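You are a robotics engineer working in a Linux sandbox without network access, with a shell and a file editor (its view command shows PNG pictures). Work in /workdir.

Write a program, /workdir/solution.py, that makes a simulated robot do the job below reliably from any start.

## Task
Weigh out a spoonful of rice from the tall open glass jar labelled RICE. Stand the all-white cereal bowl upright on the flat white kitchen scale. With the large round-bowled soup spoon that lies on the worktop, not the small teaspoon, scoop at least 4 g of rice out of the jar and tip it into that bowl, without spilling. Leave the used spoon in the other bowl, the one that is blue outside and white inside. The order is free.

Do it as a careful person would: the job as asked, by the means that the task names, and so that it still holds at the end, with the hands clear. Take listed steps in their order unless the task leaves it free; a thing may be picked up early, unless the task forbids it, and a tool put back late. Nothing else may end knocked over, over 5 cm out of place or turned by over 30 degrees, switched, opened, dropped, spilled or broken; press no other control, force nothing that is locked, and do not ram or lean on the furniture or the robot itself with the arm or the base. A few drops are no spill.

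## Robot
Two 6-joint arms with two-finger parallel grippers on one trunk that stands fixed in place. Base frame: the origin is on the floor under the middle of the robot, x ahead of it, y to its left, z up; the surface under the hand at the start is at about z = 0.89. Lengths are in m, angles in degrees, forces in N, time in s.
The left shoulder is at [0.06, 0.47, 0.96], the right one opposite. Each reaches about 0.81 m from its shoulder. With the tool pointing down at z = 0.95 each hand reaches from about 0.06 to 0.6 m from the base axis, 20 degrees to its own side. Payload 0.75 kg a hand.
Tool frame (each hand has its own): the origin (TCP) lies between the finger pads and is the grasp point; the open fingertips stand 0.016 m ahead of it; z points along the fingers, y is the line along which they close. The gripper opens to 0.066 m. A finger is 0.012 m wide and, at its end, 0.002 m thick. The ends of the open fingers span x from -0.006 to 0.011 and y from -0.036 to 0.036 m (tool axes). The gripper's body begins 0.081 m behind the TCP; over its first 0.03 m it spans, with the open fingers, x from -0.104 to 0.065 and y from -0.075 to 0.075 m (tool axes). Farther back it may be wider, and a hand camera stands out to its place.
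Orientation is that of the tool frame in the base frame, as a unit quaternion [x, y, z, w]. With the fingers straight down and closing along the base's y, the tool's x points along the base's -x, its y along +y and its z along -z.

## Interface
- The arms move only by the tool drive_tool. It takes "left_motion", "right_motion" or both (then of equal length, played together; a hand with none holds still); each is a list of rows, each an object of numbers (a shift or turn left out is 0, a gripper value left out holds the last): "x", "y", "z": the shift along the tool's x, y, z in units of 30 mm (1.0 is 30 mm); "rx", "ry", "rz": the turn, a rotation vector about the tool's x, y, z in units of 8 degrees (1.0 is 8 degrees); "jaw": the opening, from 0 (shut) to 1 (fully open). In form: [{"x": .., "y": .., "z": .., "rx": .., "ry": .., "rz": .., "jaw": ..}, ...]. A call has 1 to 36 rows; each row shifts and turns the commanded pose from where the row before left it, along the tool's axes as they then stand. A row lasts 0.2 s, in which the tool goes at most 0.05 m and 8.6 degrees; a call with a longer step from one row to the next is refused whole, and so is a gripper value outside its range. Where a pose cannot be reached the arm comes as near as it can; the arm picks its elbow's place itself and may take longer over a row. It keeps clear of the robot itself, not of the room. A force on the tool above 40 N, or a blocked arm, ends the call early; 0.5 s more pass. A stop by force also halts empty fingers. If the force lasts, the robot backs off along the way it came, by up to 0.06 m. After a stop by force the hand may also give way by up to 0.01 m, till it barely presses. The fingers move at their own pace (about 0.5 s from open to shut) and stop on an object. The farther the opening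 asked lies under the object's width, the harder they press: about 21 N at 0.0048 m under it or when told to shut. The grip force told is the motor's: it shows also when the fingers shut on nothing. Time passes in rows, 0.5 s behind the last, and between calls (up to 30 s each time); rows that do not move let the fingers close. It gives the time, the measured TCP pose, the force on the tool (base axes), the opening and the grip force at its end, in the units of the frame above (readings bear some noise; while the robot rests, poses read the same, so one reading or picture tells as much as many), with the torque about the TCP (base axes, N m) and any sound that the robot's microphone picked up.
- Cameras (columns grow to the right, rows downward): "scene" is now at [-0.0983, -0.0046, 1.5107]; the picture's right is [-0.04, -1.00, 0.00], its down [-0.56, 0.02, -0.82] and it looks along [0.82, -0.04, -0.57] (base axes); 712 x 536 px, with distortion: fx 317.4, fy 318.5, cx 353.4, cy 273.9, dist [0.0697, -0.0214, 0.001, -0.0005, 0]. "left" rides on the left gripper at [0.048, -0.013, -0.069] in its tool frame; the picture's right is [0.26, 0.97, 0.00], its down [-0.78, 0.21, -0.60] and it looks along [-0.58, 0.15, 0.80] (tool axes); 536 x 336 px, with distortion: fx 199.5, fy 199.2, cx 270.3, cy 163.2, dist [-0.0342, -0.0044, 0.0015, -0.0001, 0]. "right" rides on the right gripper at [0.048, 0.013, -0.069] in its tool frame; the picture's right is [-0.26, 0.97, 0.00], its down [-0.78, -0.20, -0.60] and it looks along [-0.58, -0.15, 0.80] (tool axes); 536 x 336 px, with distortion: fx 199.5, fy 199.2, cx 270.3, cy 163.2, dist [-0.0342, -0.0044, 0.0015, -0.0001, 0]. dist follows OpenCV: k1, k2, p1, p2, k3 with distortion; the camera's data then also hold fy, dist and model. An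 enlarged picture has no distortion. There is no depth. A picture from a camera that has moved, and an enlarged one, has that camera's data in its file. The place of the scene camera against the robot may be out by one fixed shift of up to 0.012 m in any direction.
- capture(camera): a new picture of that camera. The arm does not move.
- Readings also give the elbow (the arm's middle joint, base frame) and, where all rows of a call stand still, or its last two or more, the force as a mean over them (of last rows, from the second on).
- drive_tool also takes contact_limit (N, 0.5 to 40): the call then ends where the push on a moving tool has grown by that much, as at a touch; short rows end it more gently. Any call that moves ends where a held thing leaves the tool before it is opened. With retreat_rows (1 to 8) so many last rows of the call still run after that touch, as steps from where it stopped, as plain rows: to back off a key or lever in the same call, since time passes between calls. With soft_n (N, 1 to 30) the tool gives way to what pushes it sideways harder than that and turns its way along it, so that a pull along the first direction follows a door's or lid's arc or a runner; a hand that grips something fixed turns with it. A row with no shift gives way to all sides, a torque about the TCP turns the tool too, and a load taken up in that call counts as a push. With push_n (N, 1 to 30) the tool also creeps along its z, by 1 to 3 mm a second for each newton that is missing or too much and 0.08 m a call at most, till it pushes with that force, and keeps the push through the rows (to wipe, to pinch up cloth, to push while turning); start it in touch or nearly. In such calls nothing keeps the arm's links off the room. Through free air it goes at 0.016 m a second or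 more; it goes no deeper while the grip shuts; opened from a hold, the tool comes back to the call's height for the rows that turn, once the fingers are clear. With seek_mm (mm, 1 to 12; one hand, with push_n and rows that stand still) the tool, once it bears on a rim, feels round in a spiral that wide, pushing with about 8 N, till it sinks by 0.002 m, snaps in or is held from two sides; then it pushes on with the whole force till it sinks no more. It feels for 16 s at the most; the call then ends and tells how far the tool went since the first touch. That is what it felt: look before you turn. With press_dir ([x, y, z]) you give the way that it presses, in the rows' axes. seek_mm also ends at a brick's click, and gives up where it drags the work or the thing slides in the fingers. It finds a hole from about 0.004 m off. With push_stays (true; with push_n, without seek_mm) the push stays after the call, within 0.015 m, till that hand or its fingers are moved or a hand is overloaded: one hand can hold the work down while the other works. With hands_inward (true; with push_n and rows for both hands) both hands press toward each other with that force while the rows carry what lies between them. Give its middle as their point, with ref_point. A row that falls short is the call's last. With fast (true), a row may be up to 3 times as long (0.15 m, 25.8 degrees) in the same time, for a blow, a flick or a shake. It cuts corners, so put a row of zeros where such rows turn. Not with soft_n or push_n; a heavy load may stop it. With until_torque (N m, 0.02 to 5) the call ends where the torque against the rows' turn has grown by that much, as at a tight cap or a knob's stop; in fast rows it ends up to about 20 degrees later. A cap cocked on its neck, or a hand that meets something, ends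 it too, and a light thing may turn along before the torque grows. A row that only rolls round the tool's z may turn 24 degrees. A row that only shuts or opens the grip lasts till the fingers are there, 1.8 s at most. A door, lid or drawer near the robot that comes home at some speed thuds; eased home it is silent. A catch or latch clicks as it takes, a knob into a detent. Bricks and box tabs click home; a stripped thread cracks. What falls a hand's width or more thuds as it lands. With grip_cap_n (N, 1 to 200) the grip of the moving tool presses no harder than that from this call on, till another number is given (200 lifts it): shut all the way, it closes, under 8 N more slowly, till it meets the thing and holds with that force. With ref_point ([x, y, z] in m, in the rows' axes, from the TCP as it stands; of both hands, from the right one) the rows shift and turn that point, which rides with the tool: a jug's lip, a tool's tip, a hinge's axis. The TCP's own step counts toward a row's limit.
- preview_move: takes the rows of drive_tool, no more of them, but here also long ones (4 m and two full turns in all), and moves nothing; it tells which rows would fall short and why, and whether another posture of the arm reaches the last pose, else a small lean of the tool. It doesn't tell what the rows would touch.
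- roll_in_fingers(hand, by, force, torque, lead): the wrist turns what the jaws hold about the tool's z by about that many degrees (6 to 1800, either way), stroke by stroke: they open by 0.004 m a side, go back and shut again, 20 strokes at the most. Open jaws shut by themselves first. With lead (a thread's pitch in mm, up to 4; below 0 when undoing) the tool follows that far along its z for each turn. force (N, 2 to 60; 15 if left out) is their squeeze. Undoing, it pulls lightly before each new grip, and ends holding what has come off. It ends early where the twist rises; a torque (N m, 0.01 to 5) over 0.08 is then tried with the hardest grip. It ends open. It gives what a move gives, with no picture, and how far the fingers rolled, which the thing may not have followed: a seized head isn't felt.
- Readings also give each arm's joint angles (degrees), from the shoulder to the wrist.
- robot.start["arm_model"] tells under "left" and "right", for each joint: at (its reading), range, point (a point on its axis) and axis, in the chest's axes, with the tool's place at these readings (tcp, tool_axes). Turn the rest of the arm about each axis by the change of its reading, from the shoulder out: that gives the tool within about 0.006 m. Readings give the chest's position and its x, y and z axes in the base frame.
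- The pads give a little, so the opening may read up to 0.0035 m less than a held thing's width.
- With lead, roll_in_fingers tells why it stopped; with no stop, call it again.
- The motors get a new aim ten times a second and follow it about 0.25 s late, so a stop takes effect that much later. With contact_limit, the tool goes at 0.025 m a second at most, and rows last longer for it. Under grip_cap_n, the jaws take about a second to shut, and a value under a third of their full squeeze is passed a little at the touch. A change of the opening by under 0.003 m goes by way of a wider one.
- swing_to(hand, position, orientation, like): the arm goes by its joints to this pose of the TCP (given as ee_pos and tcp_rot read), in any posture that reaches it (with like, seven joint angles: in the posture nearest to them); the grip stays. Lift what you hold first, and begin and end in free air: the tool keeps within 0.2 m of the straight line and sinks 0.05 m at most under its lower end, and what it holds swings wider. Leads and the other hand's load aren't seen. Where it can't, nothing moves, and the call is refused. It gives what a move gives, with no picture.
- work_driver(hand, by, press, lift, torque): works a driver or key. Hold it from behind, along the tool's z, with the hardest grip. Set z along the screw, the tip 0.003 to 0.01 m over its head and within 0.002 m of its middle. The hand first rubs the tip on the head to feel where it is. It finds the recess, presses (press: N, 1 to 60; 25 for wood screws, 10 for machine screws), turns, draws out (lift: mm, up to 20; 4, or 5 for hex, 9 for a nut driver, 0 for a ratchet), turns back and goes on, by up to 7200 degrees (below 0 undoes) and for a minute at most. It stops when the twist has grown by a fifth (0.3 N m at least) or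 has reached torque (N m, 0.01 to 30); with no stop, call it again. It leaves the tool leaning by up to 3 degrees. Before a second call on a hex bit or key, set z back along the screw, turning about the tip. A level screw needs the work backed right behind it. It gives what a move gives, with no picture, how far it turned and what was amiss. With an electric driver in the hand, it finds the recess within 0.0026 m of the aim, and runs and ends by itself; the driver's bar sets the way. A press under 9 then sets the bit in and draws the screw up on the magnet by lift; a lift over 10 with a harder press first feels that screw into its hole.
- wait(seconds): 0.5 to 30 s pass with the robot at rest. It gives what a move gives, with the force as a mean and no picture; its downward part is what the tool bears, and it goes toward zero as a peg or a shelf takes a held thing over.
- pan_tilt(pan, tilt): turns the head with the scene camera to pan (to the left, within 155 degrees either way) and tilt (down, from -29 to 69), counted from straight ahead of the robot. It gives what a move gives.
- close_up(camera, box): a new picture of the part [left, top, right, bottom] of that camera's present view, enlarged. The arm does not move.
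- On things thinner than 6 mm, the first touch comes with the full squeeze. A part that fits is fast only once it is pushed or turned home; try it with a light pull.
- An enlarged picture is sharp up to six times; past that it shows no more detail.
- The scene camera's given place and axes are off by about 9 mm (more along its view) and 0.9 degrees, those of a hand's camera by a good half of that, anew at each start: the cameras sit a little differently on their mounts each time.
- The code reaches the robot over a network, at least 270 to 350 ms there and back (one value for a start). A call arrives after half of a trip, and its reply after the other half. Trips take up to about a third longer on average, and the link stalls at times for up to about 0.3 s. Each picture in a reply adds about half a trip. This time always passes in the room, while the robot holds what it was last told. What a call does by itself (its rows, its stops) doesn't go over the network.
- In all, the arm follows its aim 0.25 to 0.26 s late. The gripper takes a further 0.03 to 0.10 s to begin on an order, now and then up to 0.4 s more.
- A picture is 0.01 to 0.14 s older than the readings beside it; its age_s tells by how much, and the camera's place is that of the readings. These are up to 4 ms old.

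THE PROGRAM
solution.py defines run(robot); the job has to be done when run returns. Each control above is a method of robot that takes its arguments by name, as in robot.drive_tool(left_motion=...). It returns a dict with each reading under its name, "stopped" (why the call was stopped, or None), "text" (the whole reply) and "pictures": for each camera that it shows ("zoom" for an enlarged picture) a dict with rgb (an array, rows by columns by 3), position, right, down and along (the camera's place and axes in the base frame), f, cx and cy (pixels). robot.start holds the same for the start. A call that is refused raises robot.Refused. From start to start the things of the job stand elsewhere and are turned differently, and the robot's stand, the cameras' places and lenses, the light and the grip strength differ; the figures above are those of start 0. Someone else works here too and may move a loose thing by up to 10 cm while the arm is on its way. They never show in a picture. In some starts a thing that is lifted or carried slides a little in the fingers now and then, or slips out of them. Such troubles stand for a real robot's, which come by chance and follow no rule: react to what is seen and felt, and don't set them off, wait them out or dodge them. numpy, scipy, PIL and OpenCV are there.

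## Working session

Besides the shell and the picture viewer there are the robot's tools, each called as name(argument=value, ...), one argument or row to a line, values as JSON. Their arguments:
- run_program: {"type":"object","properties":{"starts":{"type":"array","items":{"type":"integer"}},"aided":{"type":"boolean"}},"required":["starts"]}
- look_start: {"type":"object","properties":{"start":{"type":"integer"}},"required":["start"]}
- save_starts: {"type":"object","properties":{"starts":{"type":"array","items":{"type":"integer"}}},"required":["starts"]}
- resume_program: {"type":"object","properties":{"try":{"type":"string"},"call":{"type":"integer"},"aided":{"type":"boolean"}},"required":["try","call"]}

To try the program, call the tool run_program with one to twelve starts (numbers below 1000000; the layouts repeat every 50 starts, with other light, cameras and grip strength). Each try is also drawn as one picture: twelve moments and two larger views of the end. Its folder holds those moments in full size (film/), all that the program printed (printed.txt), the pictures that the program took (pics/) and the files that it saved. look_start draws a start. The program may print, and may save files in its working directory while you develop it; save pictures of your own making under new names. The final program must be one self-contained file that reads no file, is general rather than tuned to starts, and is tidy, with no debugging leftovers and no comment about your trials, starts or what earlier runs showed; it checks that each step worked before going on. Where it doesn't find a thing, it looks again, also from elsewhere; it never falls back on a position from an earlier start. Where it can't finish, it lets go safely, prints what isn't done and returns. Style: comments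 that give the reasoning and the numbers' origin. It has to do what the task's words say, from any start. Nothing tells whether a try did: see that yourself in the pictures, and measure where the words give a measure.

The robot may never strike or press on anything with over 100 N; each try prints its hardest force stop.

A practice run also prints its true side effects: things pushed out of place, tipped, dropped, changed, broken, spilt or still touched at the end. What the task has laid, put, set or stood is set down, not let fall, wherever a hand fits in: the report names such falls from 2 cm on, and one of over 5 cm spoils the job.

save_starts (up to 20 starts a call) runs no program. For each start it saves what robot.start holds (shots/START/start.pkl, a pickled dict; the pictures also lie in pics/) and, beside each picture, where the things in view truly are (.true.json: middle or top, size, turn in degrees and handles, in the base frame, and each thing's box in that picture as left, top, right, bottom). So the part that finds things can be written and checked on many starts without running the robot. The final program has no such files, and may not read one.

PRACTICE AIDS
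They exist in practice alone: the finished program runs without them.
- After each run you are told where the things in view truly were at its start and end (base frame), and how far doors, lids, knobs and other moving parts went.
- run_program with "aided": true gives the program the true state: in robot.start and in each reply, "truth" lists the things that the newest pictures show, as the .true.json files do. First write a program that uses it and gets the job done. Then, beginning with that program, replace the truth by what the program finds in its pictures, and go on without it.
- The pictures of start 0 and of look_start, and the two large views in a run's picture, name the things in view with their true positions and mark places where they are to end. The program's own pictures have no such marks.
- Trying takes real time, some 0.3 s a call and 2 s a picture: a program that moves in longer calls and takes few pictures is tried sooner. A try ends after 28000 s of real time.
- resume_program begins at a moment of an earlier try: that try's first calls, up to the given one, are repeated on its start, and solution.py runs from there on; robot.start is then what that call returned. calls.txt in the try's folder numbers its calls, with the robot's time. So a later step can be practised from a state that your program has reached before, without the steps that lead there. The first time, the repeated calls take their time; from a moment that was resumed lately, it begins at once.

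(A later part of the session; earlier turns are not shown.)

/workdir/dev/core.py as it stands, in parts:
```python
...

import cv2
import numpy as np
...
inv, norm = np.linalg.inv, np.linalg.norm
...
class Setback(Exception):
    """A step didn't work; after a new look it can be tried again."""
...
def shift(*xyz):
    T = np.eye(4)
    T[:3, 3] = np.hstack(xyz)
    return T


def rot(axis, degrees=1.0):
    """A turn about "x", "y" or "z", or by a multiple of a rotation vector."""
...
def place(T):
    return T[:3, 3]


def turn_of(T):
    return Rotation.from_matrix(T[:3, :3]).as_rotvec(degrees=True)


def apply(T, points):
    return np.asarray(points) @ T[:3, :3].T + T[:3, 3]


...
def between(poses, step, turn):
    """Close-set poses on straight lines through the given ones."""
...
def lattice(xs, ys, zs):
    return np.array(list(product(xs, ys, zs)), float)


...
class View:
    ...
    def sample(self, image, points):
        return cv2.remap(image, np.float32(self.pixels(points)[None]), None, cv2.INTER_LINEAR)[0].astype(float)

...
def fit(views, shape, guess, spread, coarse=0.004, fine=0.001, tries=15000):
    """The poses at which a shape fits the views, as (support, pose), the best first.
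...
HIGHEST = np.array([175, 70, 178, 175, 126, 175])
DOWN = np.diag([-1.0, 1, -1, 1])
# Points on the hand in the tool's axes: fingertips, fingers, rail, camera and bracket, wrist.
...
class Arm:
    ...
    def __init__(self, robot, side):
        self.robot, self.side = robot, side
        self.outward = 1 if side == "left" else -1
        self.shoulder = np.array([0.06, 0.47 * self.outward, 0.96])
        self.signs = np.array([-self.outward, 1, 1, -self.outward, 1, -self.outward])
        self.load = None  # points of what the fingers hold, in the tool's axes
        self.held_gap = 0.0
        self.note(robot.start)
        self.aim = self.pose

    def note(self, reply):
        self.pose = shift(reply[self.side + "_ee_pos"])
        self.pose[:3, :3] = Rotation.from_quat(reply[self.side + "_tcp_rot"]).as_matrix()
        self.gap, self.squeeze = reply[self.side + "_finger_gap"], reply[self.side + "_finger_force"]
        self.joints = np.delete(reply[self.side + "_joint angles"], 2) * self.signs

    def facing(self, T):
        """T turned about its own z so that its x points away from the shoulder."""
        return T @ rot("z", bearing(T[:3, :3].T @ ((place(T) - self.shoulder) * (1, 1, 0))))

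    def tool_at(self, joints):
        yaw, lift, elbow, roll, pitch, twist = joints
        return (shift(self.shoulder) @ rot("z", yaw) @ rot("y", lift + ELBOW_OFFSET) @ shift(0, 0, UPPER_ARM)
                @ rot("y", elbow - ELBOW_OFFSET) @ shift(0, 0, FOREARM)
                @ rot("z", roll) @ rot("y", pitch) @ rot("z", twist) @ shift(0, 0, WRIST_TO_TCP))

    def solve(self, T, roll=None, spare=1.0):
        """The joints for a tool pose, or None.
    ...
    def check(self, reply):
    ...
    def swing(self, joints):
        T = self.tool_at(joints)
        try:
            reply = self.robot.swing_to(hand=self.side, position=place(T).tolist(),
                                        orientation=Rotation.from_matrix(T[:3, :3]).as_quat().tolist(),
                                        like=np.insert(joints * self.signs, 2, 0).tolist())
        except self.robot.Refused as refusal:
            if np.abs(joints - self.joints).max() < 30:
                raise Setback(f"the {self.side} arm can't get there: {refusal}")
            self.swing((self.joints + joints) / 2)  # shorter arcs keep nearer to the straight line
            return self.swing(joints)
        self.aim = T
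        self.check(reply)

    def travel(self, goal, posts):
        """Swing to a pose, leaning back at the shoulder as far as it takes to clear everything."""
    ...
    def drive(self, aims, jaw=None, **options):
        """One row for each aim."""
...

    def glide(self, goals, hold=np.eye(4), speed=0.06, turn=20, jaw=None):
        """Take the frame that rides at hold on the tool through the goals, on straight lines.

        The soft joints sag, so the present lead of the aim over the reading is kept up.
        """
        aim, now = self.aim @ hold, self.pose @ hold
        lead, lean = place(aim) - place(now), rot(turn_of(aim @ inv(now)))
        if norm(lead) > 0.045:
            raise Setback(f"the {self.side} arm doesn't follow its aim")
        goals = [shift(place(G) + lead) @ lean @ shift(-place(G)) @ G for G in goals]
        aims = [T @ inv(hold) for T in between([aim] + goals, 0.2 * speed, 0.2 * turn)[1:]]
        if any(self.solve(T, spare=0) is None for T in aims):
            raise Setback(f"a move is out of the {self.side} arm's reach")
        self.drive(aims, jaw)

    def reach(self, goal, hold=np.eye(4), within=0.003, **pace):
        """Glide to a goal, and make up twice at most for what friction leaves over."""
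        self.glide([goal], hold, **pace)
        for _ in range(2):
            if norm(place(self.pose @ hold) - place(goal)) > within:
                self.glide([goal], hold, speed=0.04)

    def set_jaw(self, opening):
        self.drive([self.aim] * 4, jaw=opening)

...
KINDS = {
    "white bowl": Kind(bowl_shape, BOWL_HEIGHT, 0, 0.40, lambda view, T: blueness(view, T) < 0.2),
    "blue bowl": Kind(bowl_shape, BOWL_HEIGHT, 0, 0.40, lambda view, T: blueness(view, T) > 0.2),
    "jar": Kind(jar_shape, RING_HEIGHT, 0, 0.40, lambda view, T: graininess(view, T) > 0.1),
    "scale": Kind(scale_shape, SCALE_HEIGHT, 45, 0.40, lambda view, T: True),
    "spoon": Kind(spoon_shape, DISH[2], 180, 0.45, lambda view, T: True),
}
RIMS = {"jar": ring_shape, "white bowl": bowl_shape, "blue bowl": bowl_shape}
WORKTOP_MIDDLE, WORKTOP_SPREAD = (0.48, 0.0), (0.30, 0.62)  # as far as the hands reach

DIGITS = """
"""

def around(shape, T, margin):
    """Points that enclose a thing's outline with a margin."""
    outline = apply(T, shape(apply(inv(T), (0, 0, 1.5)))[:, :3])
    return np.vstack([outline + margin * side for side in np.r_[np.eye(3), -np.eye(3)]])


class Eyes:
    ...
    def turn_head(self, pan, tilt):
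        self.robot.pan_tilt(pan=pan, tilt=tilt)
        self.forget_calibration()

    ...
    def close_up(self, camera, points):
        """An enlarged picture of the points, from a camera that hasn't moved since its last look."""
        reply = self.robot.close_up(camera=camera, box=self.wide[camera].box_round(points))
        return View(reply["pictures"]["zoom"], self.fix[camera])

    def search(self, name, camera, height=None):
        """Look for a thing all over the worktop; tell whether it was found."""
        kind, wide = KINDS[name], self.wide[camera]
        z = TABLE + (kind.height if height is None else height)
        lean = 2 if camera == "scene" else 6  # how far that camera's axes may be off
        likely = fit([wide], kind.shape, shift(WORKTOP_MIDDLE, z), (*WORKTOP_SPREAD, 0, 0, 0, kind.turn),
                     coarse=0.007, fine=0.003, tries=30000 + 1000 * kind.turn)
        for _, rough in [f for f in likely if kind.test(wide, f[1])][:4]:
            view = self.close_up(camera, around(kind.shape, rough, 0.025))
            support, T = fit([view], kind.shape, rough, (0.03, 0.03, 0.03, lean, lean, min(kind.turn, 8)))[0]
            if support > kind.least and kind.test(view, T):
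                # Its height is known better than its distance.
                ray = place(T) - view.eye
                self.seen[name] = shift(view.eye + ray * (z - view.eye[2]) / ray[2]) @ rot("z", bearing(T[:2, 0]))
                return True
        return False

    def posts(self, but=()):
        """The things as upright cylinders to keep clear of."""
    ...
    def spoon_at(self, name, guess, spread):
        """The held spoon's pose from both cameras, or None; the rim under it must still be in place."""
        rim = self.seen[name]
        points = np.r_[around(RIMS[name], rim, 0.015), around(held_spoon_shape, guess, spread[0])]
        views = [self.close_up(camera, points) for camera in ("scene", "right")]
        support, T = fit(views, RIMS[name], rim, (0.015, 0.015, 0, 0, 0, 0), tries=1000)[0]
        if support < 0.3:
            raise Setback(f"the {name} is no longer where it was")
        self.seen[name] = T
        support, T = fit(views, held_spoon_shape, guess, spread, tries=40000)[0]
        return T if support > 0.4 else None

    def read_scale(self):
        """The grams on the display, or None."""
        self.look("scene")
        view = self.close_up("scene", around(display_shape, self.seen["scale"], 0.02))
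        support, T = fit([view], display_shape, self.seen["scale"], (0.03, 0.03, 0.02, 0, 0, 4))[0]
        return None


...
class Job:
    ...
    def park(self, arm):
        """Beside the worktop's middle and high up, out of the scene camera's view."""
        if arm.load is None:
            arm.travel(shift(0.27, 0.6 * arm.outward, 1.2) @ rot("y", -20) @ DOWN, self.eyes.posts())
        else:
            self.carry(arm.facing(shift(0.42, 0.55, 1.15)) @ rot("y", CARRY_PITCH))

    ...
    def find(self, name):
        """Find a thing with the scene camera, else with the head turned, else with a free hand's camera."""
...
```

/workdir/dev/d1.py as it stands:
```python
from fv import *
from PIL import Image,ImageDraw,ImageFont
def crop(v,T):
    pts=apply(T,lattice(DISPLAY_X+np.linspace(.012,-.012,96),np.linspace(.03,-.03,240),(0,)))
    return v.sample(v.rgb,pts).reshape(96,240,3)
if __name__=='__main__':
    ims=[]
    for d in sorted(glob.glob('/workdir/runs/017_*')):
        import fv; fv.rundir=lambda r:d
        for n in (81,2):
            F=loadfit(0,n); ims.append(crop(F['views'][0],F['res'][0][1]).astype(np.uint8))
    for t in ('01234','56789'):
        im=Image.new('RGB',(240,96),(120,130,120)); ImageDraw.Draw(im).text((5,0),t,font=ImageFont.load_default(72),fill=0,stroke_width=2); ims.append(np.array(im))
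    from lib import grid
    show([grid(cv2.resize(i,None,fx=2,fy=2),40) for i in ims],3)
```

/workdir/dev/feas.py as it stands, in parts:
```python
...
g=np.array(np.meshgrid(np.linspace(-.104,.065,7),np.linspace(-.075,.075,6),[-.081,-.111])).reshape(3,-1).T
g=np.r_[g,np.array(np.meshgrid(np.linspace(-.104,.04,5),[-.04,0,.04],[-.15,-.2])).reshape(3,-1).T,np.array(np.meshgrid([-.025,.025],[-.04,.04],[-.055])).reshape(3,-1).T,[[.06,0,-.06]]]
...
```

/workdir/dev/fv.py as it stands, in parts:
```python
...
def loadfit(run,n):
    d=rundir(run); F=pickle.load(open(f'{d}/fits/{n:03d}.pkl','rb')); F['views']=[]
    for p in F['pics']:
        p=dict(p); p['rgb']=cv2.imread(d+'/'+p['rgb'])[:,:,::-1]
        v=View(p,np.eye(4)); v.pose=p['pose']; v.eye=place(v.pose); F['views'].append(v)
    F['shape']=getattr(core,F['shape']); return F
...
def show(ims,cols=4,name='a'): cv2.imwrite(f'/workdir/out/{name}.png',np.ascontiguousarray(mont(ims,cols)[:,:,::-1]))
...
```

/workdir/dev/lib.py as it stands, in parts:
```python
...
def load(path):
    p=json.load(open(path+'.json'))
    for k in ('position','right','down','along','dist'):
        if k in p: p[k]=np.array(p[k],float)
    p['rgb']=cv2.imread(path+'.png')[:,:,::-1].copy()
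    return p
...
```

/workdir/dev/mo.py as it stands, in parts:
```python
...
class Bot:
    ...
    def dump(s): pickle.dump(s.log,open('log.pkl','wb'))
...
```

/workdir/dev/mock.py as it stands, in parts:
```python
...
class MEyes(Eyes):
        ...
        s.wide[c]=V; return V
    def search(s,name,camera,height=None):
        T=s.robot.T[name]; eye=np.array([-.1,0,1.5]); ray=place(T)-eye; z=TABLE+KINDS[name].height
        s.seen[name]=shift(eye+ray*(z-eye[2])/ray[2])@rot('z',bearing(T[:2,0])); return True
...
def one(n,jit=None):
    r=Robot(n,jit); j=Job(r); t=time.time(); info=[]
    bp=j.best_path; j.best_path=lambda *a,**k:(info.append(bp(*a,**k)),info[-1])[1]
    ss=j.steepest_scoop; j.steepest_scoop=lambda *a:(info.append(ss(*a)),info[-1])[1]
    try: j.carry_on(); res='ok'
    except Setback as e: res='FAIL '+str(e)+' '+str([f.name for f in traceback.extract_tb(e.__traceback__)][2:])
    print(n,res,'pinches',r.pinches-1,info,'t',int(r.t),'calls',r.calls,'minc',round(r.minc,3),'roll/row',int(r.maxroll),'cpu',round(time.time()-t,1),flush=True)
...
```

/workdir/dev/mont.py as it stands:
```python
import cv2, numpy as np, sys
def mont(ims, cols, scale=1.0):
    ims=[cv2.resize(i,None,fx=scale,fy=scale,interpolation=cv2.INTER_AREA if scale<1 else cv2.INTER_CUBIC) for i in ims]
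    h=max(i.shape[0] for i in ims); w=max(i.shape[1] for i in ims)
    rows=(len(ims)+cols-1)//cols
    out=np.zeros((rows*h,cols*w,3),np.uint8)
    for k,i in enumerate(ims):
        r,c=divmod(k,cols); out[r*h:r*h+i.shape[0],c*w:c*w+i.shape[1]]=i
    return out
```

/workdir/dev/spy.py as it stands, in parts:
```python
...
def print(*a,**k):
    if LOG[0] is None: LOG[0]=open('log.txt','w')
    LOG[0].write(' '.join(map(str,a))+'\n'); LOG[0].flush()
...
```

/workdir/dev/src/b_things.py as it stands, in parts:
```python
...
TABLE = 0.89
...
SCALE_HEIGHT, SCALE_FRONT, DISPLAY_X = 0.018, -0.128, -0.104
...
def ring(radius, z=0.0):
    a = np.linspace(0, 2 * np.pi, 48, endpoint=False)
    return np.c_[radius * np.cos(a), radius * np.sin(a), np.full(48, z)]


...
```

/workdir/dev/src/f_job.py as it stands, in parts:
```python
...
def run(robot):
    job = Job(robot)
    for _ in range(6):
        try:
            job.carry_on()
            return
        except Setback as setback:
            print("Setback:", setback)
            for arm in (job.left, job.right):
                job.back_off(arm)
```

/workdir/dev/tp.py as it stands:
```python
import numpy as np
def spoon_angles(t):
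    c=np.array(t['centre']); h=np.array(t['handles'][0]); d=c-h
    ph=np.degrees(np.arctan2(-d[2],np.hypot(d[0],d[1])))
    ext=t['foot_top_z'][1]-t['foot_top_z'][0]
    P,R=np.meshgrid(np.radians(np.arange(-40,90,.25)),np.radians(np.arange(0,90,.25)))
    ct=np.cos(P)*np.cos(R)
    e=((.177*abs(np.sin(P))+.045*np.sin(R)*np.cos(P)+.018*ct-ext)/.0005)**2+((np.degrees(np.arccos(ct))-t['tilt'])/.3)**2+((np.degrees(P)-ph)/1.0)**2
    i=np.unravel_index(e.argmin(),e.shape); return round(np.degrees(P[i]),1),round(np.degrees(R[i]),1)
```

View /workdir/out/a.png

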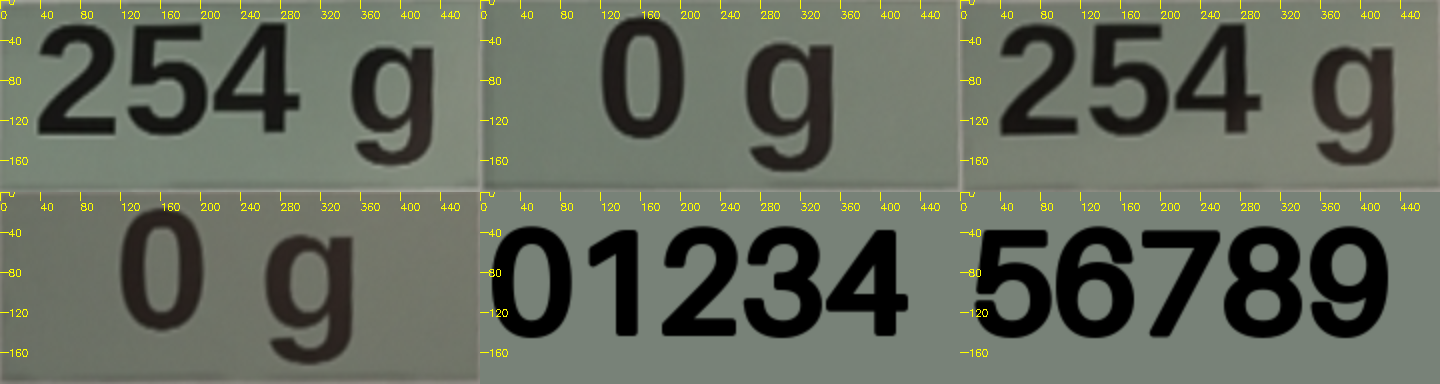

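```bash
cd /workdir/dev; cat > ed.py <<'EOF'
A,B,C,D,E,J=('/workdir/dev/src/'+n for n in('a_geom.py','b_things.py','c_vision.py','d_arm.py','e_eyes.py','f_job.py'))
def sub(fn,a,b):
    s=open(fn).read(); assert s.count(a)==1,(fn,s.count(a),a); open(fn,'w').write(s.replace(a,b))
def part(fn,a,z,b):
    """replace from a up to (not including) z"""
    s=open(fn).read(); assert s.count(a)==1,(fn,s.count(a),a); i=s.index(a); j=len(s) if z is None else s.index(z,i+1); open(fn,'w').write(s[:i]+b+s[j:])
EOF
python3 - <<'EOF'
from ed import *
open(C,'a').write('''def darkness(view, spoon):
    """How much light a spoon gives back against what lies round it; steel on the white worktop gives half."""
    along = np.linspace(-0.06, -0.14, 9)
    on = np.r_[ring(0.016, -0.003)[::3], lattice(along, (0,), (-0.005,))]
    off = np.r_[ring(0.034, -0.01)[::3], lattice(along, (-0.018, 0.018), (-0.01,))]
    on, off = (np.median(view.sample(view.rgb, apply(spoon, points))) for points in (on, off))
    return (on + 1) / (off + 1)


# The display's digits from 0 to 9, each stretched to 9 by 12 cells.
FONT = """
@@FONT@@
"""
GLYPHS = np.array([[".+#".find(c) for c in row] for row in FONT.split()], float).reshape(12, 10, 9).transpose(1, 0, 2)


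def glyphs_on(view, scale):
    """The digits on the display, cut out and stretched like those of the font."""
    cells = lattice(DISPLAY_X + np.linspace(0.011, -0.011, 88), np.linspace(0.028, -0.028, 224), (0,))
    grey = view.sample(view.rgb, apply(scale, cells)).mean(1).reshape(88, 224)
    ink = grey < 0.62 * cv2.blur(cv2.dilate(grey, np.ones((21, 21))), (21, 21))
    columns = np.flatnonzero(ink.sum(0) > 2)
    if len(columns) < 30:
        return []
    number = ink[:, columns[0]:columns[np.diff(columns).argmax()] + 1]  # the widest gap is that before the unit
    rows = np.flatnonzero(number.any(1))
    # Digits nearly touch, but all take up 0.78 of their height.
    count = round(number.shape[1] / (0.78 * (np.ptp(rows) + 1)))
    return [cv2.resize(np.float32(part), (9, 12), interpolation=cv2.INTER_AREA)
            for part in np.array_split(number[rows[0]:rows[-1] + 1], count, axis=1)] if 0 < count < 5 else []


def grams_on(view, scale):
    """The number on the display, or None."""
    digits = ""
    for glyph in glyphs_on(view, scale):
        likeness = [cv2.matchTemplate(glyph, np.float32(g), cv2.TM_CCOEFF_NORMED)[0, 0] for g in GLYPHS]
        if max(likeness) < 0.75:
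            return None
        digits += str(np.argmax(likeness))
    return int(digits) if digits else None


''')
part(E,'DIGITS = """','def around','\n')
sub(E,'''spread, tries=40000)[0]
        return T if support > 0.4 else None''','''spread, tries=40000)[0]
        return T if support > 0.4 else None''')
sub(E,'''(0.03, 0.03, 0.02, 0, 0, 4))[0]
        return None''','''(0.03, 0.03, 0.02, 0, 0, 4))[0]
        return grams_on(view, T) if support > 0.6 else None''')
sub(E,'180, 0.45, lambda view, T: True','180, 0.45, lambda view, T: darkness(view, T) < 0.72')
sub(E,'''WORKTOP_MIDDLE, WORKTOP_SPREAD = (0.48, 0.0), (0.30, 0.62)  # as far as the hands reach
''','''# Where things are looked for, as middle and half size: as far as both hands reach, or the left one.
WORKTOP, LEFT_WORKTOP = ((0.48, 0.0), (0.30, 0.62)), ((0.47, 0.3), (0.25, 0.33))
''')
part(E,'    def search(','        for _, rough in','''    def search(self, name, camera):
        """Look for a thing all over the worktop; tell whether it was found."""
        kind, wide = KINDS[name], self.wide[camera]
        z = TABLE + kind.height
        lean = 2 if camera == "scene" else 6  # how far that camera's axes may be off
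        middle, half = LEFT_WORKTOP if name == "spoon" else WORKTOP
        if name == "spoon" and camera == "scene":  # its handle is thinner than a pixel of the whole picture
            wide = self.close_up(camera, lattice(*np.c_[np.subtract(middle, half), np.add(middle, half)], (z,)))
        likely = fit([wide], kind.shape, shift(middle, z), (*half, 0, 0, 0, kind.turn),
                     coarse=0.007, fine=0.002, tries=30000 + 600 * kind.turn)
''')
# friction
sub(D,'''DOWN = np.diag''','''# By friction each joint trails its aim by so much, whichever way it last moved (from moves to and fro).
FRICTION = np.array([0.25, 0.65, 0.43, 0.42, 0.28, 0.15])
DOWN = np.diag''')
sub(D,'''        self.note(robot.start)
''','''        self.heading = np.zeros(6)  # which way each joint last moved
        self.note(robot.start)
''')
sub(D,'''        self.aim = T
        self.check(reply)''','''        self.aim, self.heading = T, np.clip((joints - self.joints) / 3, -1, 1)
        self.check(reply)''')
part(D,'    def glide(','    def reach(','''    def glide(self, goals, hold=np.eye(4), speed=0.06, turn=20, jaw=None):
        """Take the frame that rides at hold on the tool through the goals, on straight lines.

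        The aim leads each joint by its friction. What else it now lies off the
        reading is the sag of the soft joints, and that is kept up too.
        """
        path = [T @ inv(hold) for T in between([self.pose @ hold] + goals, 0.2 * speed, 0.2 * turn)]
        aims, heading, last = [], self.heading, None
        for T in path:
            roll = (self.joints if last is None else last)[3]
            joints = next((q for q in (self.solve(T, r, spare=0) for r in (roll, roll + 180)) if q is not None), None)
            if joints is None:
                raise Setback(f"a move is out of the {self.side} arm's reach")
            if last is not None:
                heading = np.clip(heading + (joints - last) / 0.1, -1, 1)
            aims.append(self.tool_at(joints + FRICTION * heading))
            last = joints
        sag, lean = place(self.aim) - place(aims[0]), rot(turn_of(self.aim @ inv(aims[0])))
        if norm(sag) > 0.045:
            raise Setback(f"the {self.side} arm doesn't follow its aim")
        self.heading = heading
        self.drive([shift(place(T) + sag) @ lean @ shift(-place(T)) @ T for T in aims[1:]], jaw)

''')
EOF
cat > font.py <<'EOF'
"""builds the FONT block from harvested glyphs (out/glyphs.pkl), PIL's font where none"""
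import os,pickle,numpy as np,cv2
from PIL import Image,ImageDraw,ImageFont
H=pickle.load(open('/workdir/out/glyphs.pkl','rb')) if os.path.exists('/workdir/out/glyphs.pkl') else {}
G=[]
for d in '0123456789':
    if H.get(d): G.append(np.mean(H[d],axis=0)); continue
    im=Image.new('L',(120,120),0); dr=ImageDraw.Draw(im); dr.text((10,0),d,font=ImageFont.load_default(90),fill=255,stroke_width=2); a=np.array(im)>127
    y,x=np.nonzero(a); a=a[y.min():y.max()+1,x.min()-1:x.max()+2]
    if d=='1': a=np.pad(a,((0,0),(0,18))); a[-10:]=True
    G.append(cv2.resize(np.float32(a),(9,12),interpolation=cv2.INTER_AREA))
print('\n'.join(' '.join(''.join('.+#'[int(min(v*3,2.9))] for v in g[r]) for g in G) for r in range(12)))
EOF
cat > build.sh <<'EOF'
cd /workdir/dev; python3 font.py > font.txt; cat src/*.py | sed -e '/@@FONT@@/{r font.txt' -e 'd}' > core.py
EOF
sh build.sh; cat font.txt; cat > d2.py <<'EOF'
from fv import *; import fv
for d in sorted(glob.glob('/workdir/runs/017_*')):
    fv.rundir=lambda r:d
    for n in (81,2):
        F=loadfit(0,n); v,T=F['views'][0],F['res'][0][1]
        print(grams_on(v,T),[np.sort([cv2.matchTemplate(g,np.float32(t),cv2.TM_CCOEFF_NORMED)[0,0] for t in GLYPHS])[-2:].round(2) for g in glyphs_on(v,T)])
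EOF
python3 d2.py; sed -i 's/def search(s,name,camera,height=None)/def search(s,name,camera)/' mock.py; python3 mock.py 0 1 5 17 45
```

```text
..+###+.. ..+##+... ..+####.. ..+####.. .....+#+. .#######+ ...####.. ######### ..+###+.. ..+###+..
.#######. .####+... .+######. .+######. ....+##+. .#######. .+######. +#######+ .#######. .#######.
.##...##. #####+... .##...### .##...##+ ....###+. .##...... .##...##+ ......##. .##...##+ +##...##+
+#+...##+ #+.##+... +##...+## +##...##+ ...####+. .##...... +##...+#+ .....##+. .##...##+ ##+...+##
##+...+## ...##+... .+....##+ ......##. ..+##+#+. .######+. +######.. .....##.. .##+.+##. ##+...+##
##+...+## ...##+... .....+##. ...+###+. ..##.+#+. +###+###. ####+###. ....##+.. .+#####+. +##...###
##+...+## ...##+... ....+##+. ....####. .##+.+#+. +##...### ###...##+ ....##... .###+###. .###+####
##+...+## ...##+... ...+##+.. ......### +#######+ ......+## ##+...+## ...##+... ###...### ..#######
+#+...+#+ ...##+... ..+##+... ##+...+## ######### +#+...+## +#+...+## ..+##.... ##+...+## +#+...+#+
.##...##. ...##+... .+##+.... +##...##+ .....+#+. +##...##+ +##...##+ ..##+.... +##...##+ +##...##.
.#######. ######### +#######+ .#######. .....+#+. .#######. .#######. .+##..... .#######. .######+.
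..+###+.. ######### ######### ..####+.. .....+#+. ..####+.. ..+###+.. .##+..... ..####+.. ..####...
None [array([0.48, 0.6 ], dtype=float32), array([0.68, 0.83], dtype=float32), array([0.21, 0.84], dtype=float32)]
0 [array([0.72, 0.96], dtype=float32)]
None [array([0.49, 0.56], dtype=float32), array([0.67, 0.86], dtype=float32), array([0.23, 0.85], dtype=float32)]
0 [array([0.73, 0.95], dtype=float32)]
0 ok pinches 2 [41, 43, (10, 1), (-10, 25)] t 170 calls 75 minc 0.039 roll/row 5 cpu 1.7
1 ok pinches 1 [55, 55, (20, 1), (0, 29)] t 135 calls 59 minc 0.06 roll/row 4 cpu 1.1
5 ok pinches 1 [57, 57, (30, 1), (-20, 29)] t 137 calls 59 minc 0.047 roll/row 64 cpu 0.8
17 ok pinches 1 [57, 57, (30, 1), (0, 29)] t 137 calls 61 minc 0.039 roll/row 62 cpu 0.7
45 ok pinches 2 [57, 57, (-20, -1), (0, 29)] t 171 calls 72 minc 0.064 roll/row 4 cpu 1.0
```

```bash
cd /workdir; cat > solution.py <<'EOF'
import sys; sys.path.insert(0,'/workdir/dev')
import spy, core, pickle
from core import *
def body(robot):
    job=Job(robot); L,R,E=job.left,job.right,job.eyes
    job.park(R); job.park(L); E.turn_head(0,42); job.find('scale')
    S=E.seen['scale']; R.set_jaw(0.0)
    R.travel(R.facing(S@shift(.03,-.03,.07))@rot('y',-25)@DOWN,E.posts())
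    R.reach(R.facing(S@shift(.03,-.03,.028))@rot('y',-25)@DOWN)
    for f in (1,2,3,4,2.5,1.5,3.5,5,1):
        R.drive([R.aim]*10,push_n=f,press_dir=(-R.aim[2,:3]).tolist(),push_stays=True)
        print(f,E.read_scale())
def run(robot): spy.run(robot,body)
EOF
```

```text
(no output)
```

run_program(
  starts=[103,107],
  aided=true,
)

```text
start 103: the program ran to its end; ended at 60 s after 35 calls; force stops 0; side effects: scale is still touched; picture: runs/019_start103/film.png
truly, at the start (base frame, m): cereal bowl middle [0.562, -0.28, 0.921], turned -65.0 degrees; kitchen scale pan top [0.428, -0.02, 0.908], turned -90.0 degrees; soup spoon middle [0.48, 0.35, 0.899], turned -90.0 degrees; rice jar middle [0.369, 0.2, 0.969], turned -160.0 degrees; cereal bowl middle [0.611, 0.247, 0.921], turned -156.0 degrees; kitchen scale middle [0.41, -0.02, 0.899], turned -90.0 degrees; over-door hook middle [0.327, -0.778, 0.826], turned -90.0 degrees; kitchen scale tare button middle [0.324, -0.075, 0.909], slid to -0.0 (shut 0.0, open 0.002); tea towel loop middle [0.322, -0.778, 0.797], turned -90.0 degrees
truly, at the end (base frame, m): cereal bowl middle [0.562, -0.28, 0.921], turned -65.0 degrees; kitchen scale pan top [0.428, -0.02, 0.908], turned -90.0 degrees; soup spoon middle [0.48, 0.35, 0.899], turned -90.0 degrees; rice jar middle [0.369, 0.2, 0.969], turned -160.0 degrees; cereal bowl middle [0.611, 0.247, 0.921], turned -156.0 degrees; kitchen scale middle [0.41, -0.02, 0.899], turned -90.0 degrees; kitchen scale tare button middle [0.324, -0.075, 0.909], slid to -0.0 (shut 0.0, open 0.002); lid middle [0.78, -0.35, 0.897], turned -90.0 degrees; sesame pinch pot middle [0.81, 0.21, 0.913], turned -90.0 degrees
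truly, parts that move: kitchen scale tare button slides from 0 (shut) to 2 (open) mm: -0 at the start, -0 to -0 on the way, -0 at the end
1 0
2 853
3 848
4 None
2.5 845
1.5 None
3.5 None
5 None
1 760

start 107: the program ran to its end; ended at 63 s after 35 calls; force stops 0; side effects: scale is still touched; picture: runs/019_start107/film.png
truly, at the start (base frame, m): cereal bowl middle [0.535, -0.266, 0.921], turned 17.0 degrees; kitchen scale pan top [0.378, 0.03, 0.908], turned -90.0 degrees; soup spoon middle [0.475, 0.386, 0.899], turned -95.0 degrees; rice jar middle [0.348, 0.26, 0.969], turned 122.0 degrees; cereal bowl middle [0.606, 0.282, 0.921], turned 4.0 degrees; kitchen scale tare button middle [0.274, -0.025, 0.909], slid to -0.0 (shut 0.0, open 0.002); kitchen scale middle [0.36, 0.03, 0.899], turned -90.0 degrees
truly, at the end (base frame, m): cereal bowl middle [0.535, -0.266, 0.921], turned 17.0 degrees; kitchen scale pan top [0.378, 0.03, 0.908], turned -90.0 degrees; soup spoon middle [0.475, 0.386, 0.899], turned -95.0 degrees; rice jar middle [0.348, 0.26, 0.969], turned 122.0 degrees; cereal bowl middle [0.606, 0.282, 0.921], turned 4.0 degrees; kitchen scale middle [0.36, 0.03, 0.899], turned -90.0 degrees; kitchen scale tare button middle [0.274, -0.025, 0.909], slid to -0.0 (shut 0.0, open 0.002); mug middle [0.61, 0.652, 0.937], turned -90.0 degrees; lid middle [0.73, -0.3, 0.897], turned -90.0 degrees; sesame pinch pot middle [0.76, 0.26, 0.913], turned -90.0 degrees
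truly, parts that move: kitchen scale tare button slides from 0 (shut) to 2 (open) mm: -0 at the start, -0 to -0 on the way, -0 at the end
1 0
2 743
3 782
4 None
2.5 853
1.5 757
3.5 None
5 None
1 752
```

```bash
cd /workdir/dev; cat > d3.py <<'EOF'
from fv import *; import fv,os
from d1 import crop
def displays(pat):
    for d in sorted(glob.glob('/workdir/runs/'+pat)):
        fv.rundir=lambda r:d
        for f in sorted(glob.glob(d+'/fits/*.pkl')):
            if pickle.load(open(f,'rb'))['shape']=='display_shape':
                F=loadfit(0,int(f[-7:-4])); yield F['views'][0],F['res'][0][1]
if __name__=='__main__':
    show([crop(v,T).astype(np.uint8) for v,T in displays('019_*')],6)
EOF
python3 d3.py
```

```text
(no output)
```

View /workdir/out/a.png

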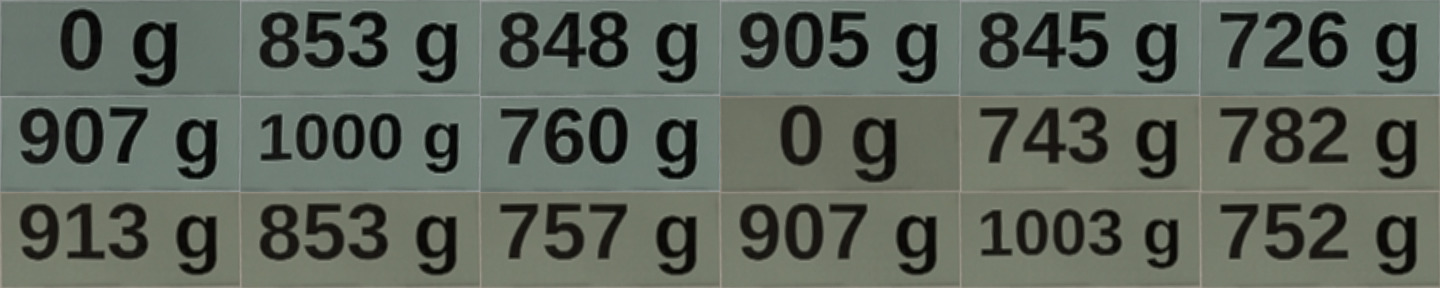

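```bash
cd /workdir/dev; cat > d4.py <<'EOF'
from d3 import *
lab='0 853 848 905 845 726 907 1000 760 0 743 782 913 853 757 907 1003 752'.split()
data=list(zip(lab,displays('019_*')))+[('254',x) for x in list(displays('017_*'))[::9]]
H={}
for l,(v,T) in data:
    g=glyphs_on(v,T)
    if len(g)!=len(l): print('count',l,len(g)); continue
    for c,x in zip(l,g): H.setdefault(c,[]).append(x)
pickle.dump(H,open('/workdir/out/glyphs.pkl','wb'))
for c in sorted(H):
    S=np.array([[cv2.matchTemplate(g,np.float32(t),cv2.TM_CCOEFF_NORMED)[0,0] for t in GLYPHS] for g in H[c]]); own=S[:,int(c)].copy(); S[:,int(c)]=0
    print(c,len(own),own.min().round(2),(own-S.max(1)).min().round(2))
print([grams_on(v,T)==int(l) for l,(v,T) in data])
EOF
python3 d4.py >/dev/null; sh build.sh; cat font.txt; python3 d4.py; cat > ../solution.py <<'EOF'
import sys; sys.path.insert(0,'/workdir/dev')
import spy
def run(robot): spy.run(robot)
EOF
sed -i 's/for _ in range(6):/for _ in range(3):/' src/f_job.py; sh build.sh
```

```text
..+###+.. ...+#.... ..+###+.. ..+####.. .....##+. .#######. ...###+.. +#######. ..+###+.. ..+##+...
.+#####+. .+###+... .######+. .+######. ....###+. .#######. ..######. ########. .######+. .######..
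.##+.+##. +####+... +##..+##. .##+..##+ ...+###+. .##...... .###..##. .....+##. +##..+##. ###..##+.
+##...##+ +..##+... .++..+##. ..+...##+ ...####+. .##...... .##...... .....##+. +##..+##. ##+..+##.
+##...##+ ...##+... .....+##. .....+##. ..##.##+. .##+##+.. +##.+#+.. ....+#+.. .##..+##. ##+..+##.
+##...##+ ...##+... ....+##+. ...+###.. .+#+.##+. +#######. +#######. ....##... .+#####.. ###..###.
+##...##+ ...##+... ...+##+.. ...+####. .##..##+. .#+...##+ ###+.+##+ ...+#+... .###+##+. .#######.
+##...##+ ...##+... ..+##+... ......### ##+++###+ ......##+ +##...##+ ...##.... ###...##. ..##+.##.
+##...##+ ...##+... .+##..... .++...+## ######### ......##+ +##...### ..+##.... ##+...##+ .....+##.
.##+.+##. ...##+... +##+..... .##+..### .+++.###. +##..+##+ .##+..##+ ..##+.... ###...##. +#+..##+.
.+#####+. +#######. ########+ .#######. .....##+. .#######. .+######. ..##+.... .#######. .######..
..+###... +######+. +#######. ..+###+.. .....+#+. ..+###+.. ..+####.. ..+#..... ..####+.. .+###+...
0 11 0.69 -0.02
1 3 0.78 0.37
2 7 0.86 0.3
3 5 0.96 0.32
4 7 0.94 0.7
5 10 0.88 0.19
6 2 0.92 0.15
7 9 0.72 0.28
8 6 0.75 -0.01
9 4 0.95 0.31
[True, True, False, True, True, True, True, False, True, True, True, True, True, True, False, False, False, True, True, True, True, True]
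```

```bash
cd /workdir/dev; python3 - <<'EOF'
from ed import *
part(C,'GLYPHS = ',None,'''GLYPHS = [cv2.resize(np.float32([[".+#".find(c) for c in row] for row in FONT.split()[digit::10]]), (27, 36))
          for digit in range(10)]


def grams_on(view, scale):
    """The number on the display, or None."""
    cells = lattice(DISPLAY_X + np.linspace(0.011, -0.011, 88), np.linspace(0.028, -0.028, 224), (0,))
    grey = view.sample(view.rgb, apply(scale, cells)).mean(1).reshape(88, 224)
    ink = grey < 0.62 * cv2.blur(cv2.dilate(grey, np.ones((21, 21))), (21, 21))
    columns = np.flatnonzero(ink.sum(0) > 2)
    if len(columns) < 30:
        return None
    number = ink[:, columns[0]:columns[np.diff(columns).argmax()] + 1]  # the widest gap is that before the unit
    number = number[number.sum(1) > 2]
    count = round(number.shape[1] / (0.78 * len(number) + 1))  # digits nearly touch, but all are equally wide
    if not 0 < count < 5:
        return None
    number = np.pad(cv2.resize(np.float32(number), (27 * count, 36), interpolation=cv2.INTER_AREA), ((2, 2), (5, 5)))
    likeness = np.array([[cv2.matchTemplate(number[:, 27 * k:27 * k + 37], glyph, cv2.TM_CCOEFF_NORMED).max()
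                          for glyph in GLYPHS] for k in range(count)])
    return int("".join(map(str, likeness.argmax(1)))) if likeness.max(1).min() > 0.75 else None


''')
EOF
sh build.sh; sed -i 's/^    return int("".join(map(str, likeness/    if len(sys.argv)>1: print(np.sort(likeness)[:,-2:].round(2).tolist())\n&/; s/^import cv2/import cv2,sys/' core.py; cat > d5.py <<'EOF'
from d3 import *
lab='0 853 848 905 845 726 907 1000 760 0 743 782 913 853 757 907 1003 752'.split()
data=list(zip(lab,displays('019_*')))+[('254',x) for x in list(displays('017_*'))[::9]]
for l,(v,T) in data: print(l,grams_on(v,T),end=' ')
EOF
python3 d5.py x | sed -E 's/(\.[0-9]{2})[0-9]+/\1/g'; sh build.sh
```

```text
[[0.66, 0.86]]
0 0 [[0.68, 0.87], [0.68, 0.89], [0.69, 0.91]]
853 853 [[0.68, 0.86], [0.28, 0.87], [0.70, 0.87]]
848 848 [[0.68, 0.89], [0.68, 0.89], [0.68, 0.89]]
905 905 [[0.68, 0.87], [0.30, 0.87], [0.69, 0.88]]
845 845 [[0.52, 0.92], [0.56, 0.91], [0.72, 0.88]]
726 726 [[0.68, 0.89], [0.68, 0.91], [0.51, 0.93]]
907 907 [[0.46, 0.91], [0.67, 0.88], [0.67, 0.87], [0.67, 0.87]]
1000 1000 [[0.51, 0.92], [0.72, 0.87], [0.69, 0.91]]
760 760 [[0.63, 0.82]]
0 0 [[0.5, 0.92], [0.31, 0.87], [0.69, 0.89]]
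743 743 [[0.5, 0.92], [0.68, 0.87], [0.56, 0.92]]
782 782 [[0.68, 0.89], [0.47, 0.89], [0.70, 0.89]]
913 913 [[0.68, 0.85], [0.69, 0.87], [0.68, 0.88]]
853 853 [[0.5, 0.92], [0.68, 0.89], [0.5, 0.92]]
757 757 [[0.68, 0.88], [0.68, 0.88], [0.49, 0.93]]
907 907 [[0.46, 0.92], [0.68, 0.88], [0.68, 0.87], [0.68, 0.89]]
1003 1003 [[0.50, 0.92], [0.68, 0.89], [0.56, 0.88]]
752 752 [[0.57, 0.87], [0.70, 0.87], [0.36, 0.91]]
254 254 [[0.58, 0.88], [0.68, 0.88], [0.34, 0.88]]
254 254 [[0.56, 0.89], [0.69, 0.88], [0.37, 0.89]]
254 254 [[0.56, 0.91], [0.68, 0.91], [0.37, 0.89]]
254 254 
```

run_program(
  starts=[103,105,106,110],
  aided=true,
)

```text
start 103: the program ran to its end; ended at 244 s after 132 calls; force stops 0; side effects: spilled 6 ml or g; cutlery tray soup spoon8 is still touched; something was spilt; picture: runs/020_start103/film.png
truly, at the start (base frame, m): cereal bowl middle [0.562, -0.28, 0.921], turned -65.0 degrees; kitchen scale pan top [0.428, -0.02, 0.908], turned -90.0 degrees; soup spoon middle [0.48, 0.35, 0.899], turned -90.0 degrees; rice jar middle [0.369, 0.2, 0.969], turned -160.0 degrees; cereal bowl middle [0.611, 0.247, 0.921], turned -156.0 degrees; kitchen scale middle [0.41, -0.02, 0.899], turned -90.0 degrees; over-door hook middle [0.327, -0.778, 0.826], turned -90.0 degrees; kitchen scale tare button middle [0.324, -0.075, 0.909], slid to -0.0 (shut 0.0, open 0.002); tea towel loop middle [0.322, -0.778, 0.797], turned -90.0 degrees
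truly, at the end (base frame, m): cereal bowl middle [0.416, -0.017, 0.939], turned -16.0 degrees; kitchen scale pan top [0.428, -0.02, 0.908], turned -90.0 degrees; soup spoon middle [0.353, 0.007, 1.127], turned -5.0 degrees; rice jar middle [0.369, 0.2, 0.969], turned -160.0 degrees; cereal bowl middle [0.611, 0.247, 0.921], turned -156.0 degrees; kitchen scale tare button middle [0.324, -0.075, 0.909], slid to -0.0 (shut 0.0, open 0.002); kitchen scale middle [0.41, -0.02, 0.899], turned -90.0 degrees; cotton glove middle [0.785, -0.284, 1.342]; wooden spatula middle [0.795, -0.145, 1.285], turned -38.0 degrees; rubber glove middle [0.79, -0.4, 1.285]; palm scrubber middle [0.786, -0.182, 1.36], turned -150.0 degrees; palm scrubber middle [0.804, -0.213, 1.352], turned -150.0 degrees; rubber glove middle [0.812, -0.387, 1.285]; wide turner middle [0.796, -0.094, 1.32], turned -38.0 degrees; cotton glove middle [0.817, -0.28, 1.342]; narrow turner middle [0.794, -0.049, 1.327], turned -38.0 degrees
truly, parts that move: kitchen scale tare button slides from 0 (shut) to 2 (open) mm: -0 at the start, -0 to -0 on the way, -0 at the end; cutlery drawer slides from 0 (shut) to 420 (open) mm: 0 at the start, 0 to 0 on the way, 0 at the end; cloth drawer slides from 0 (shut) to 420 (open) mm: 0 at the start, 0 to 0 on the way, 0 at the end
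Setback: the right hand doesn't see the thing where it was
Setback: the spoon in the hand isn't to be seen
Setback: the spoon in the hand isn't to be seen

start 105: the program crashed; ended at 86 s after 46 calls; force stops 0; side effects: none; picture: runs/020_start105/film.png
truly, at the start (base frame, m): cereal bowl middle [0.533, -0.367, 0.921], turned -118.0 degrees; kitchen scale pan top [0.428, -0.07, 0.908], turned -90.0 degrees; soup spoon middle [0.493, 0.301, 0.899], turned -22.0 degrees; rice jar middle [0.352, 0.153, 0.969], turned -107.0 degrees; cereal bowl middle [0.56, 0.17, 0.921], turned -90.0 degrees; kitchen scale tare button middle [0.324, -0.125, 0.909], slid to -0.0 (shut 0.0, open 0.002); kitchen scale middle [0.41, -0.07, 0.899], turned -90.0 degrees
truly, at the end (base frame, m): cereal bowl middle [0.434, -0.075, 0.939], turned -84.0 degrees; soup spoon middle [0.493, 0.301, 0.899], turned -22.0 degrees; rice jar middle [0.352, 0.153, 0.969], turned -107.0 degrees; cereal bowl middle [0.56, 0.17, 0.921], turned -90.0 degrees; cutlery drawer middle [0.551, 0.328, 0.75], slid to 0.0 (shut 0.0, open 0.42); mug middle [0.66, 0.552, 0.937], turned -90.0 degrees; tumbler middle [0.76, 0.47, 0.936], turned -90.0 degrees; kitchen scale middle [0.41, -0.07, 0.899], turned -90.0 degrees; sesame pinch pot middle [0.81, 0.16, 0.913], turned -90.0 degrees; cloth drawer middle [0.542, 0.328, 0.542], slid to 0.0 (shut 0.0, open 0.42); over-door hook middle [0.327, -0.828, 0.826], turned -90.0 degrees
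truly, parts that move: kitchen scale tare button slides from 0 (shut) to 2 (open) mm: -0 at the start, -0 to -0 on the way, -0 at the end; cutlery drawer slides from 0 (shut) to 420 (open) mm: 0 at the start, 0 to 0 on the way, 0 at the end; cloth drawer slides from 0 (shut) to 420 (open) mm: 0 at the start, 0 to 0 on the way, 0 at the end
Setback: the left arm doesn't follow its aim
Traceback (most recent call last):
  File "/workdir/dev/core.py", line 1167, in run
    job.carry_on()
    ~~~~~~~~~~~~^^
  File "/workdir/dev/core.py", line 1140, in carry_on
    self.take_spoon()
    ~~~~~~~~~~~~~~~^^
  File "/workdir/dev/core.py", line 971, in take_spoon
    self.pinch_spoon(grip, posts)
    ~~~~~~~~~~~~~~~~^^^^^^^^^^^^^
  File "/workdir/dev/core.py", line 983, in pinch_spoon
    arm.reach(shift(0, 0, 0.008) @ spoon @ grip, speed=0.03, jaw=0.55)
    ~~~~~~~~~^^^^^^^^^^^^^^^^^^^^^^^^^^^^^^^^^^^^^^^^^^^^^^^^^^^^^^^^^
  File "/workdir/dev/core.py", line 588, in reach
    self.glide([goal], hold, **pace)
    ~~~~~~~~~~^^^^^^^^^^^^^^^^^^^^^^
  File "/workdir/dev/core.py", line 582, in glide
    raise Setback(f"the {self.side} arm doesn't follow its aim")
core.Setback: the left arm doesn't follow its aim

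During handling of the above exception, another exception occurred:

Traceback (most recent call last):
  File "solution.py", line 3, in run
    def run(robot): spy.run(robot)
                    ~~~~~~~^^^^^^^
  File "/workdir/dev/spy.py", line 71, in run
    try: (body or core.run)(spy)
         ~~~~~~~~~~~~~~~~~~^^^^^
  File "/workdir/dev/core.py", line 1172, in run
    job.back_off(arm)
    ~~~~~~~~~~~~^^^^^
  File "/workdir/dev/core.py", line 1160, in back_off
    arm.glide([shift(0, 0, 0.06) @ arm.pose])
    ~~~~~~~~~^^^^^^^^^^^^^^^^^^^^^^^^^^^^^^^^
  File "/workdir/dev/core.py", line 582, in glide
    raise Setback(f"the {self.side} arm doesn't follow its aim")
core.Setback: the left arm doesn't follow its aim

start 106: the program ran to its end; ended at 175 s after 99 calls; force stops 3, the hardest at 41 N; side effects: none; picture: runs/020_start106/film.png
truly, at the start (base frame, m): cereal bowl middle [0.547, -0.277, 0.921], turned 166.0 degrees; kitchen scale pan top [0.378, -0.02, 0.908], turned -90.0 degrees; soup spoon middle [0.395, 0.34, 0.899], turned -82.0 degrees; rice jar middle [0.356, 0.167, 0.969], turned 111.0 degrees; cereal bowl middle [0.577, 0.23, 0.921], turned -20.0 degrees; kitchen scale middle [0.36, -0.02, 0.899], turned -90.0 degrees; kitchen scale tare button middle [0.274, -0.075, 0.909], slid to -0.0 (shut 0.0, open 0.002); over-door hook middle [0.277, -0.778, 0.826], turned -90.0 degrees; tea towel loop middle [0.272, -0.778, 0.797], turned -90.0 degrees
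truly, at the end (base frame, m): cereal bowl middle [0.375, -0.024, 0.939], turned -165.0 degrees; kitchen scale pan top [0.378, -0.02, 0.908], turned -90.0 degrees; soup spoon middle [0.395, 0.34, 0.899], turned -82.0 degrees; rice jar middle [0.356, 0.167, 0.969], turned 111.0 degrees; cereal bowl middle [0.577, 0.23, 0.921], turned -20.0 degrees; cutlery drawer middle [0.501, 0.378, 0.75], slid to 0.0 (shut 0.0, open 0.42); mug middle [0.61, 0.602, 0.937], turned -90.0 degrees; tumbler middle [0.71, 0.52, 0.936], turned -90.0 degrees; sesame pinch pot middle [0.76, 0.21, 0.913], turned -90.0 degrees; over-door hook middle [0.277, -0.778, 0.826], turned -90.0 degrees; kitchen scale middle [0.36, -0.02, 0.899], turned -90.0 degrees; tea towel loop middle [0.272, -0.778, 0.797], turned -90.0 degrees; cloth drawer middle [0.492, 0.378, 0.542], slid to 0.0 (shut 0.0, open 0.42)
truly, parts that move: kitchen scale tare button slides from 0 (shut) to 2 (open) mm: -0 at the start, -0 to -0 on the way, -0 at the end; sesame mill head turns from 0 (shut) to 360 (open) degrees: -0 at the start, -0 to -0 on the way, -0 at the end; cutlery drawer slides from 0 (shut) to 420 (open) mm: 0 at the start, 0 to 0 on the way, 0 at the end; cloth drawer slides from 0 (shut) to 420 (open) mm: 0 at the start, 0 to 0 on the way, 0 at the end
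Setback: the left arm was stopped: stopped in row 2 (left hand): the force on the tool passed its limit at 41 N (the readings are from after the stop); the commanded pose is now the measured one
Setback: the left arm was stopped: stopped in row 2 (left hand): the force on the tool passed its limit at 40 N (the readings are from after the stop); the commanded pose is now the measured one
Setback: the left arm was stopped: stopped in row 1 (left hand): the force on the tool passed its limit at 40 N (the readings are from after the stop); the commanded pose is now the measured one

start 110: the program crashed; ended at 56 s after 27 calls; force stops 0; side effects: none; picture: runs/020_start110/film.png
truly, at the start (base frame, m): cereal bowl middle [0.517, -0.272, 0.921], turned 78.0 degrees; kitchen scale pan top [0.428, 0.03, 0.908], turned -90.0 degrees; soup spoon middle [0.515, 0.401, 0.899], turned 176.0 degrees; rice jar middle [0.394, 0.181, 0.969], turned -85.0 degrees; cereal bowl middle [0.612, 0.24, 0.921], turned -87.0 degrees; kitchen scale tare button middle [0.324, -0.025, 0.909], slid to -0.0 (shut 0.0, open 0.002); kitchen scale middle [0.41, 0.03, 0.899], turned -90.0 degrees
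truly, at the end (base frame, m): cereal bowl middle [0.476, 0.072, 0.939], turned 102.0 degrees; kitchen scale pan top [0.428, 0.03, 0.908], turned -90.0 degrees; soup spoon middle [0.515, 0.401, 0.899], turned 176.0 degrees; rice jar middle [0.394, 0.181, 0.969], turned -85.0 degrees; cereal bowl middle [0.612, 0.24, 0.921], turned -87.0 degrees; kitchen scale middle [0.41, 0.03, 0.899], turned -90.0 degrees; kitchen scale tare button middle [0.324, -0.025, 0.909], slid to -0.0 (shut 0.0, open 0.002); sesame pinch pot middle [0.81, 0.26, 0.913], turned -90.0 degrees
truly, parts that move: kitchen scale tare button slides from 0 (shut) to 2 (open) mm: -0 at the start, -0 to -0 on the way, -0 at the end
Setback: a move is out of the right arm's reach
Traceback (most recent call last):
  File "/workdir/dev/core.py", line 1167, in run
    job.carry_on()
    ~~~~~~~~~~~~^^
  File "/workdir/dev/core.py", line 1136, in carry_on
    self.stand_bowl_on_scale()
    ~~~~~~~~~~~~~~~~~~~~~~~~^^
  File "/workdir/dev/core.py", line 928, in stand_bowl_on_scale
    arm.reach(over_pan(0.035), hold, within=0.01)
    ~~~~~~~~~^^^^^^^^^^^^^^^^^^^^^^^^^^^^^^^^^^^^
  File "/workdir/dev/core.py", line 588, in reach
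    self.glide([goal], hold, **pace)
    ~~~~~~~~~~^^^^^^^^^^^^^^^^^^^^^^
  File "/workdir/dev/core.py", line 575, in glide
    raise Setback(f"a move is out of the {self.side} arm's reach")
core.Setback: a move is out of the right arm's reach

During handling of the above exception, another exception occurred:

Traceback (most recent call last):
  File "solution.py", line 3, in run
    def run(robot): spy.run(robot)
                    ~~~~~~~^^^^^^^
  File "/workdir/dev/spy.py", line 71, in run
    try: (body or core.run)(spy)
         ~~~~~~~~~~~~~~~~~~^^^^^
  File "/workdir/dev/core.py", line 1172, in run
    job.back_off(arm)
    ~~~~~~~~~~~~^^^^^
  File "/workdir/dev/core.py", line 1160, in back_off
    arm.glide([shift(0, 0, 0.06) @ arm.pose])
    ~~~~~~~~~^^^^^^^^^^^^^^^^^^^^^^^^^^^^^^^^
  File "/workdir/dev/core.py", line 575, in glide
    raise Setback(f"a move is out of the {self.side} arm's reach")
core.Setback: a move is out of the right arm's reach
```

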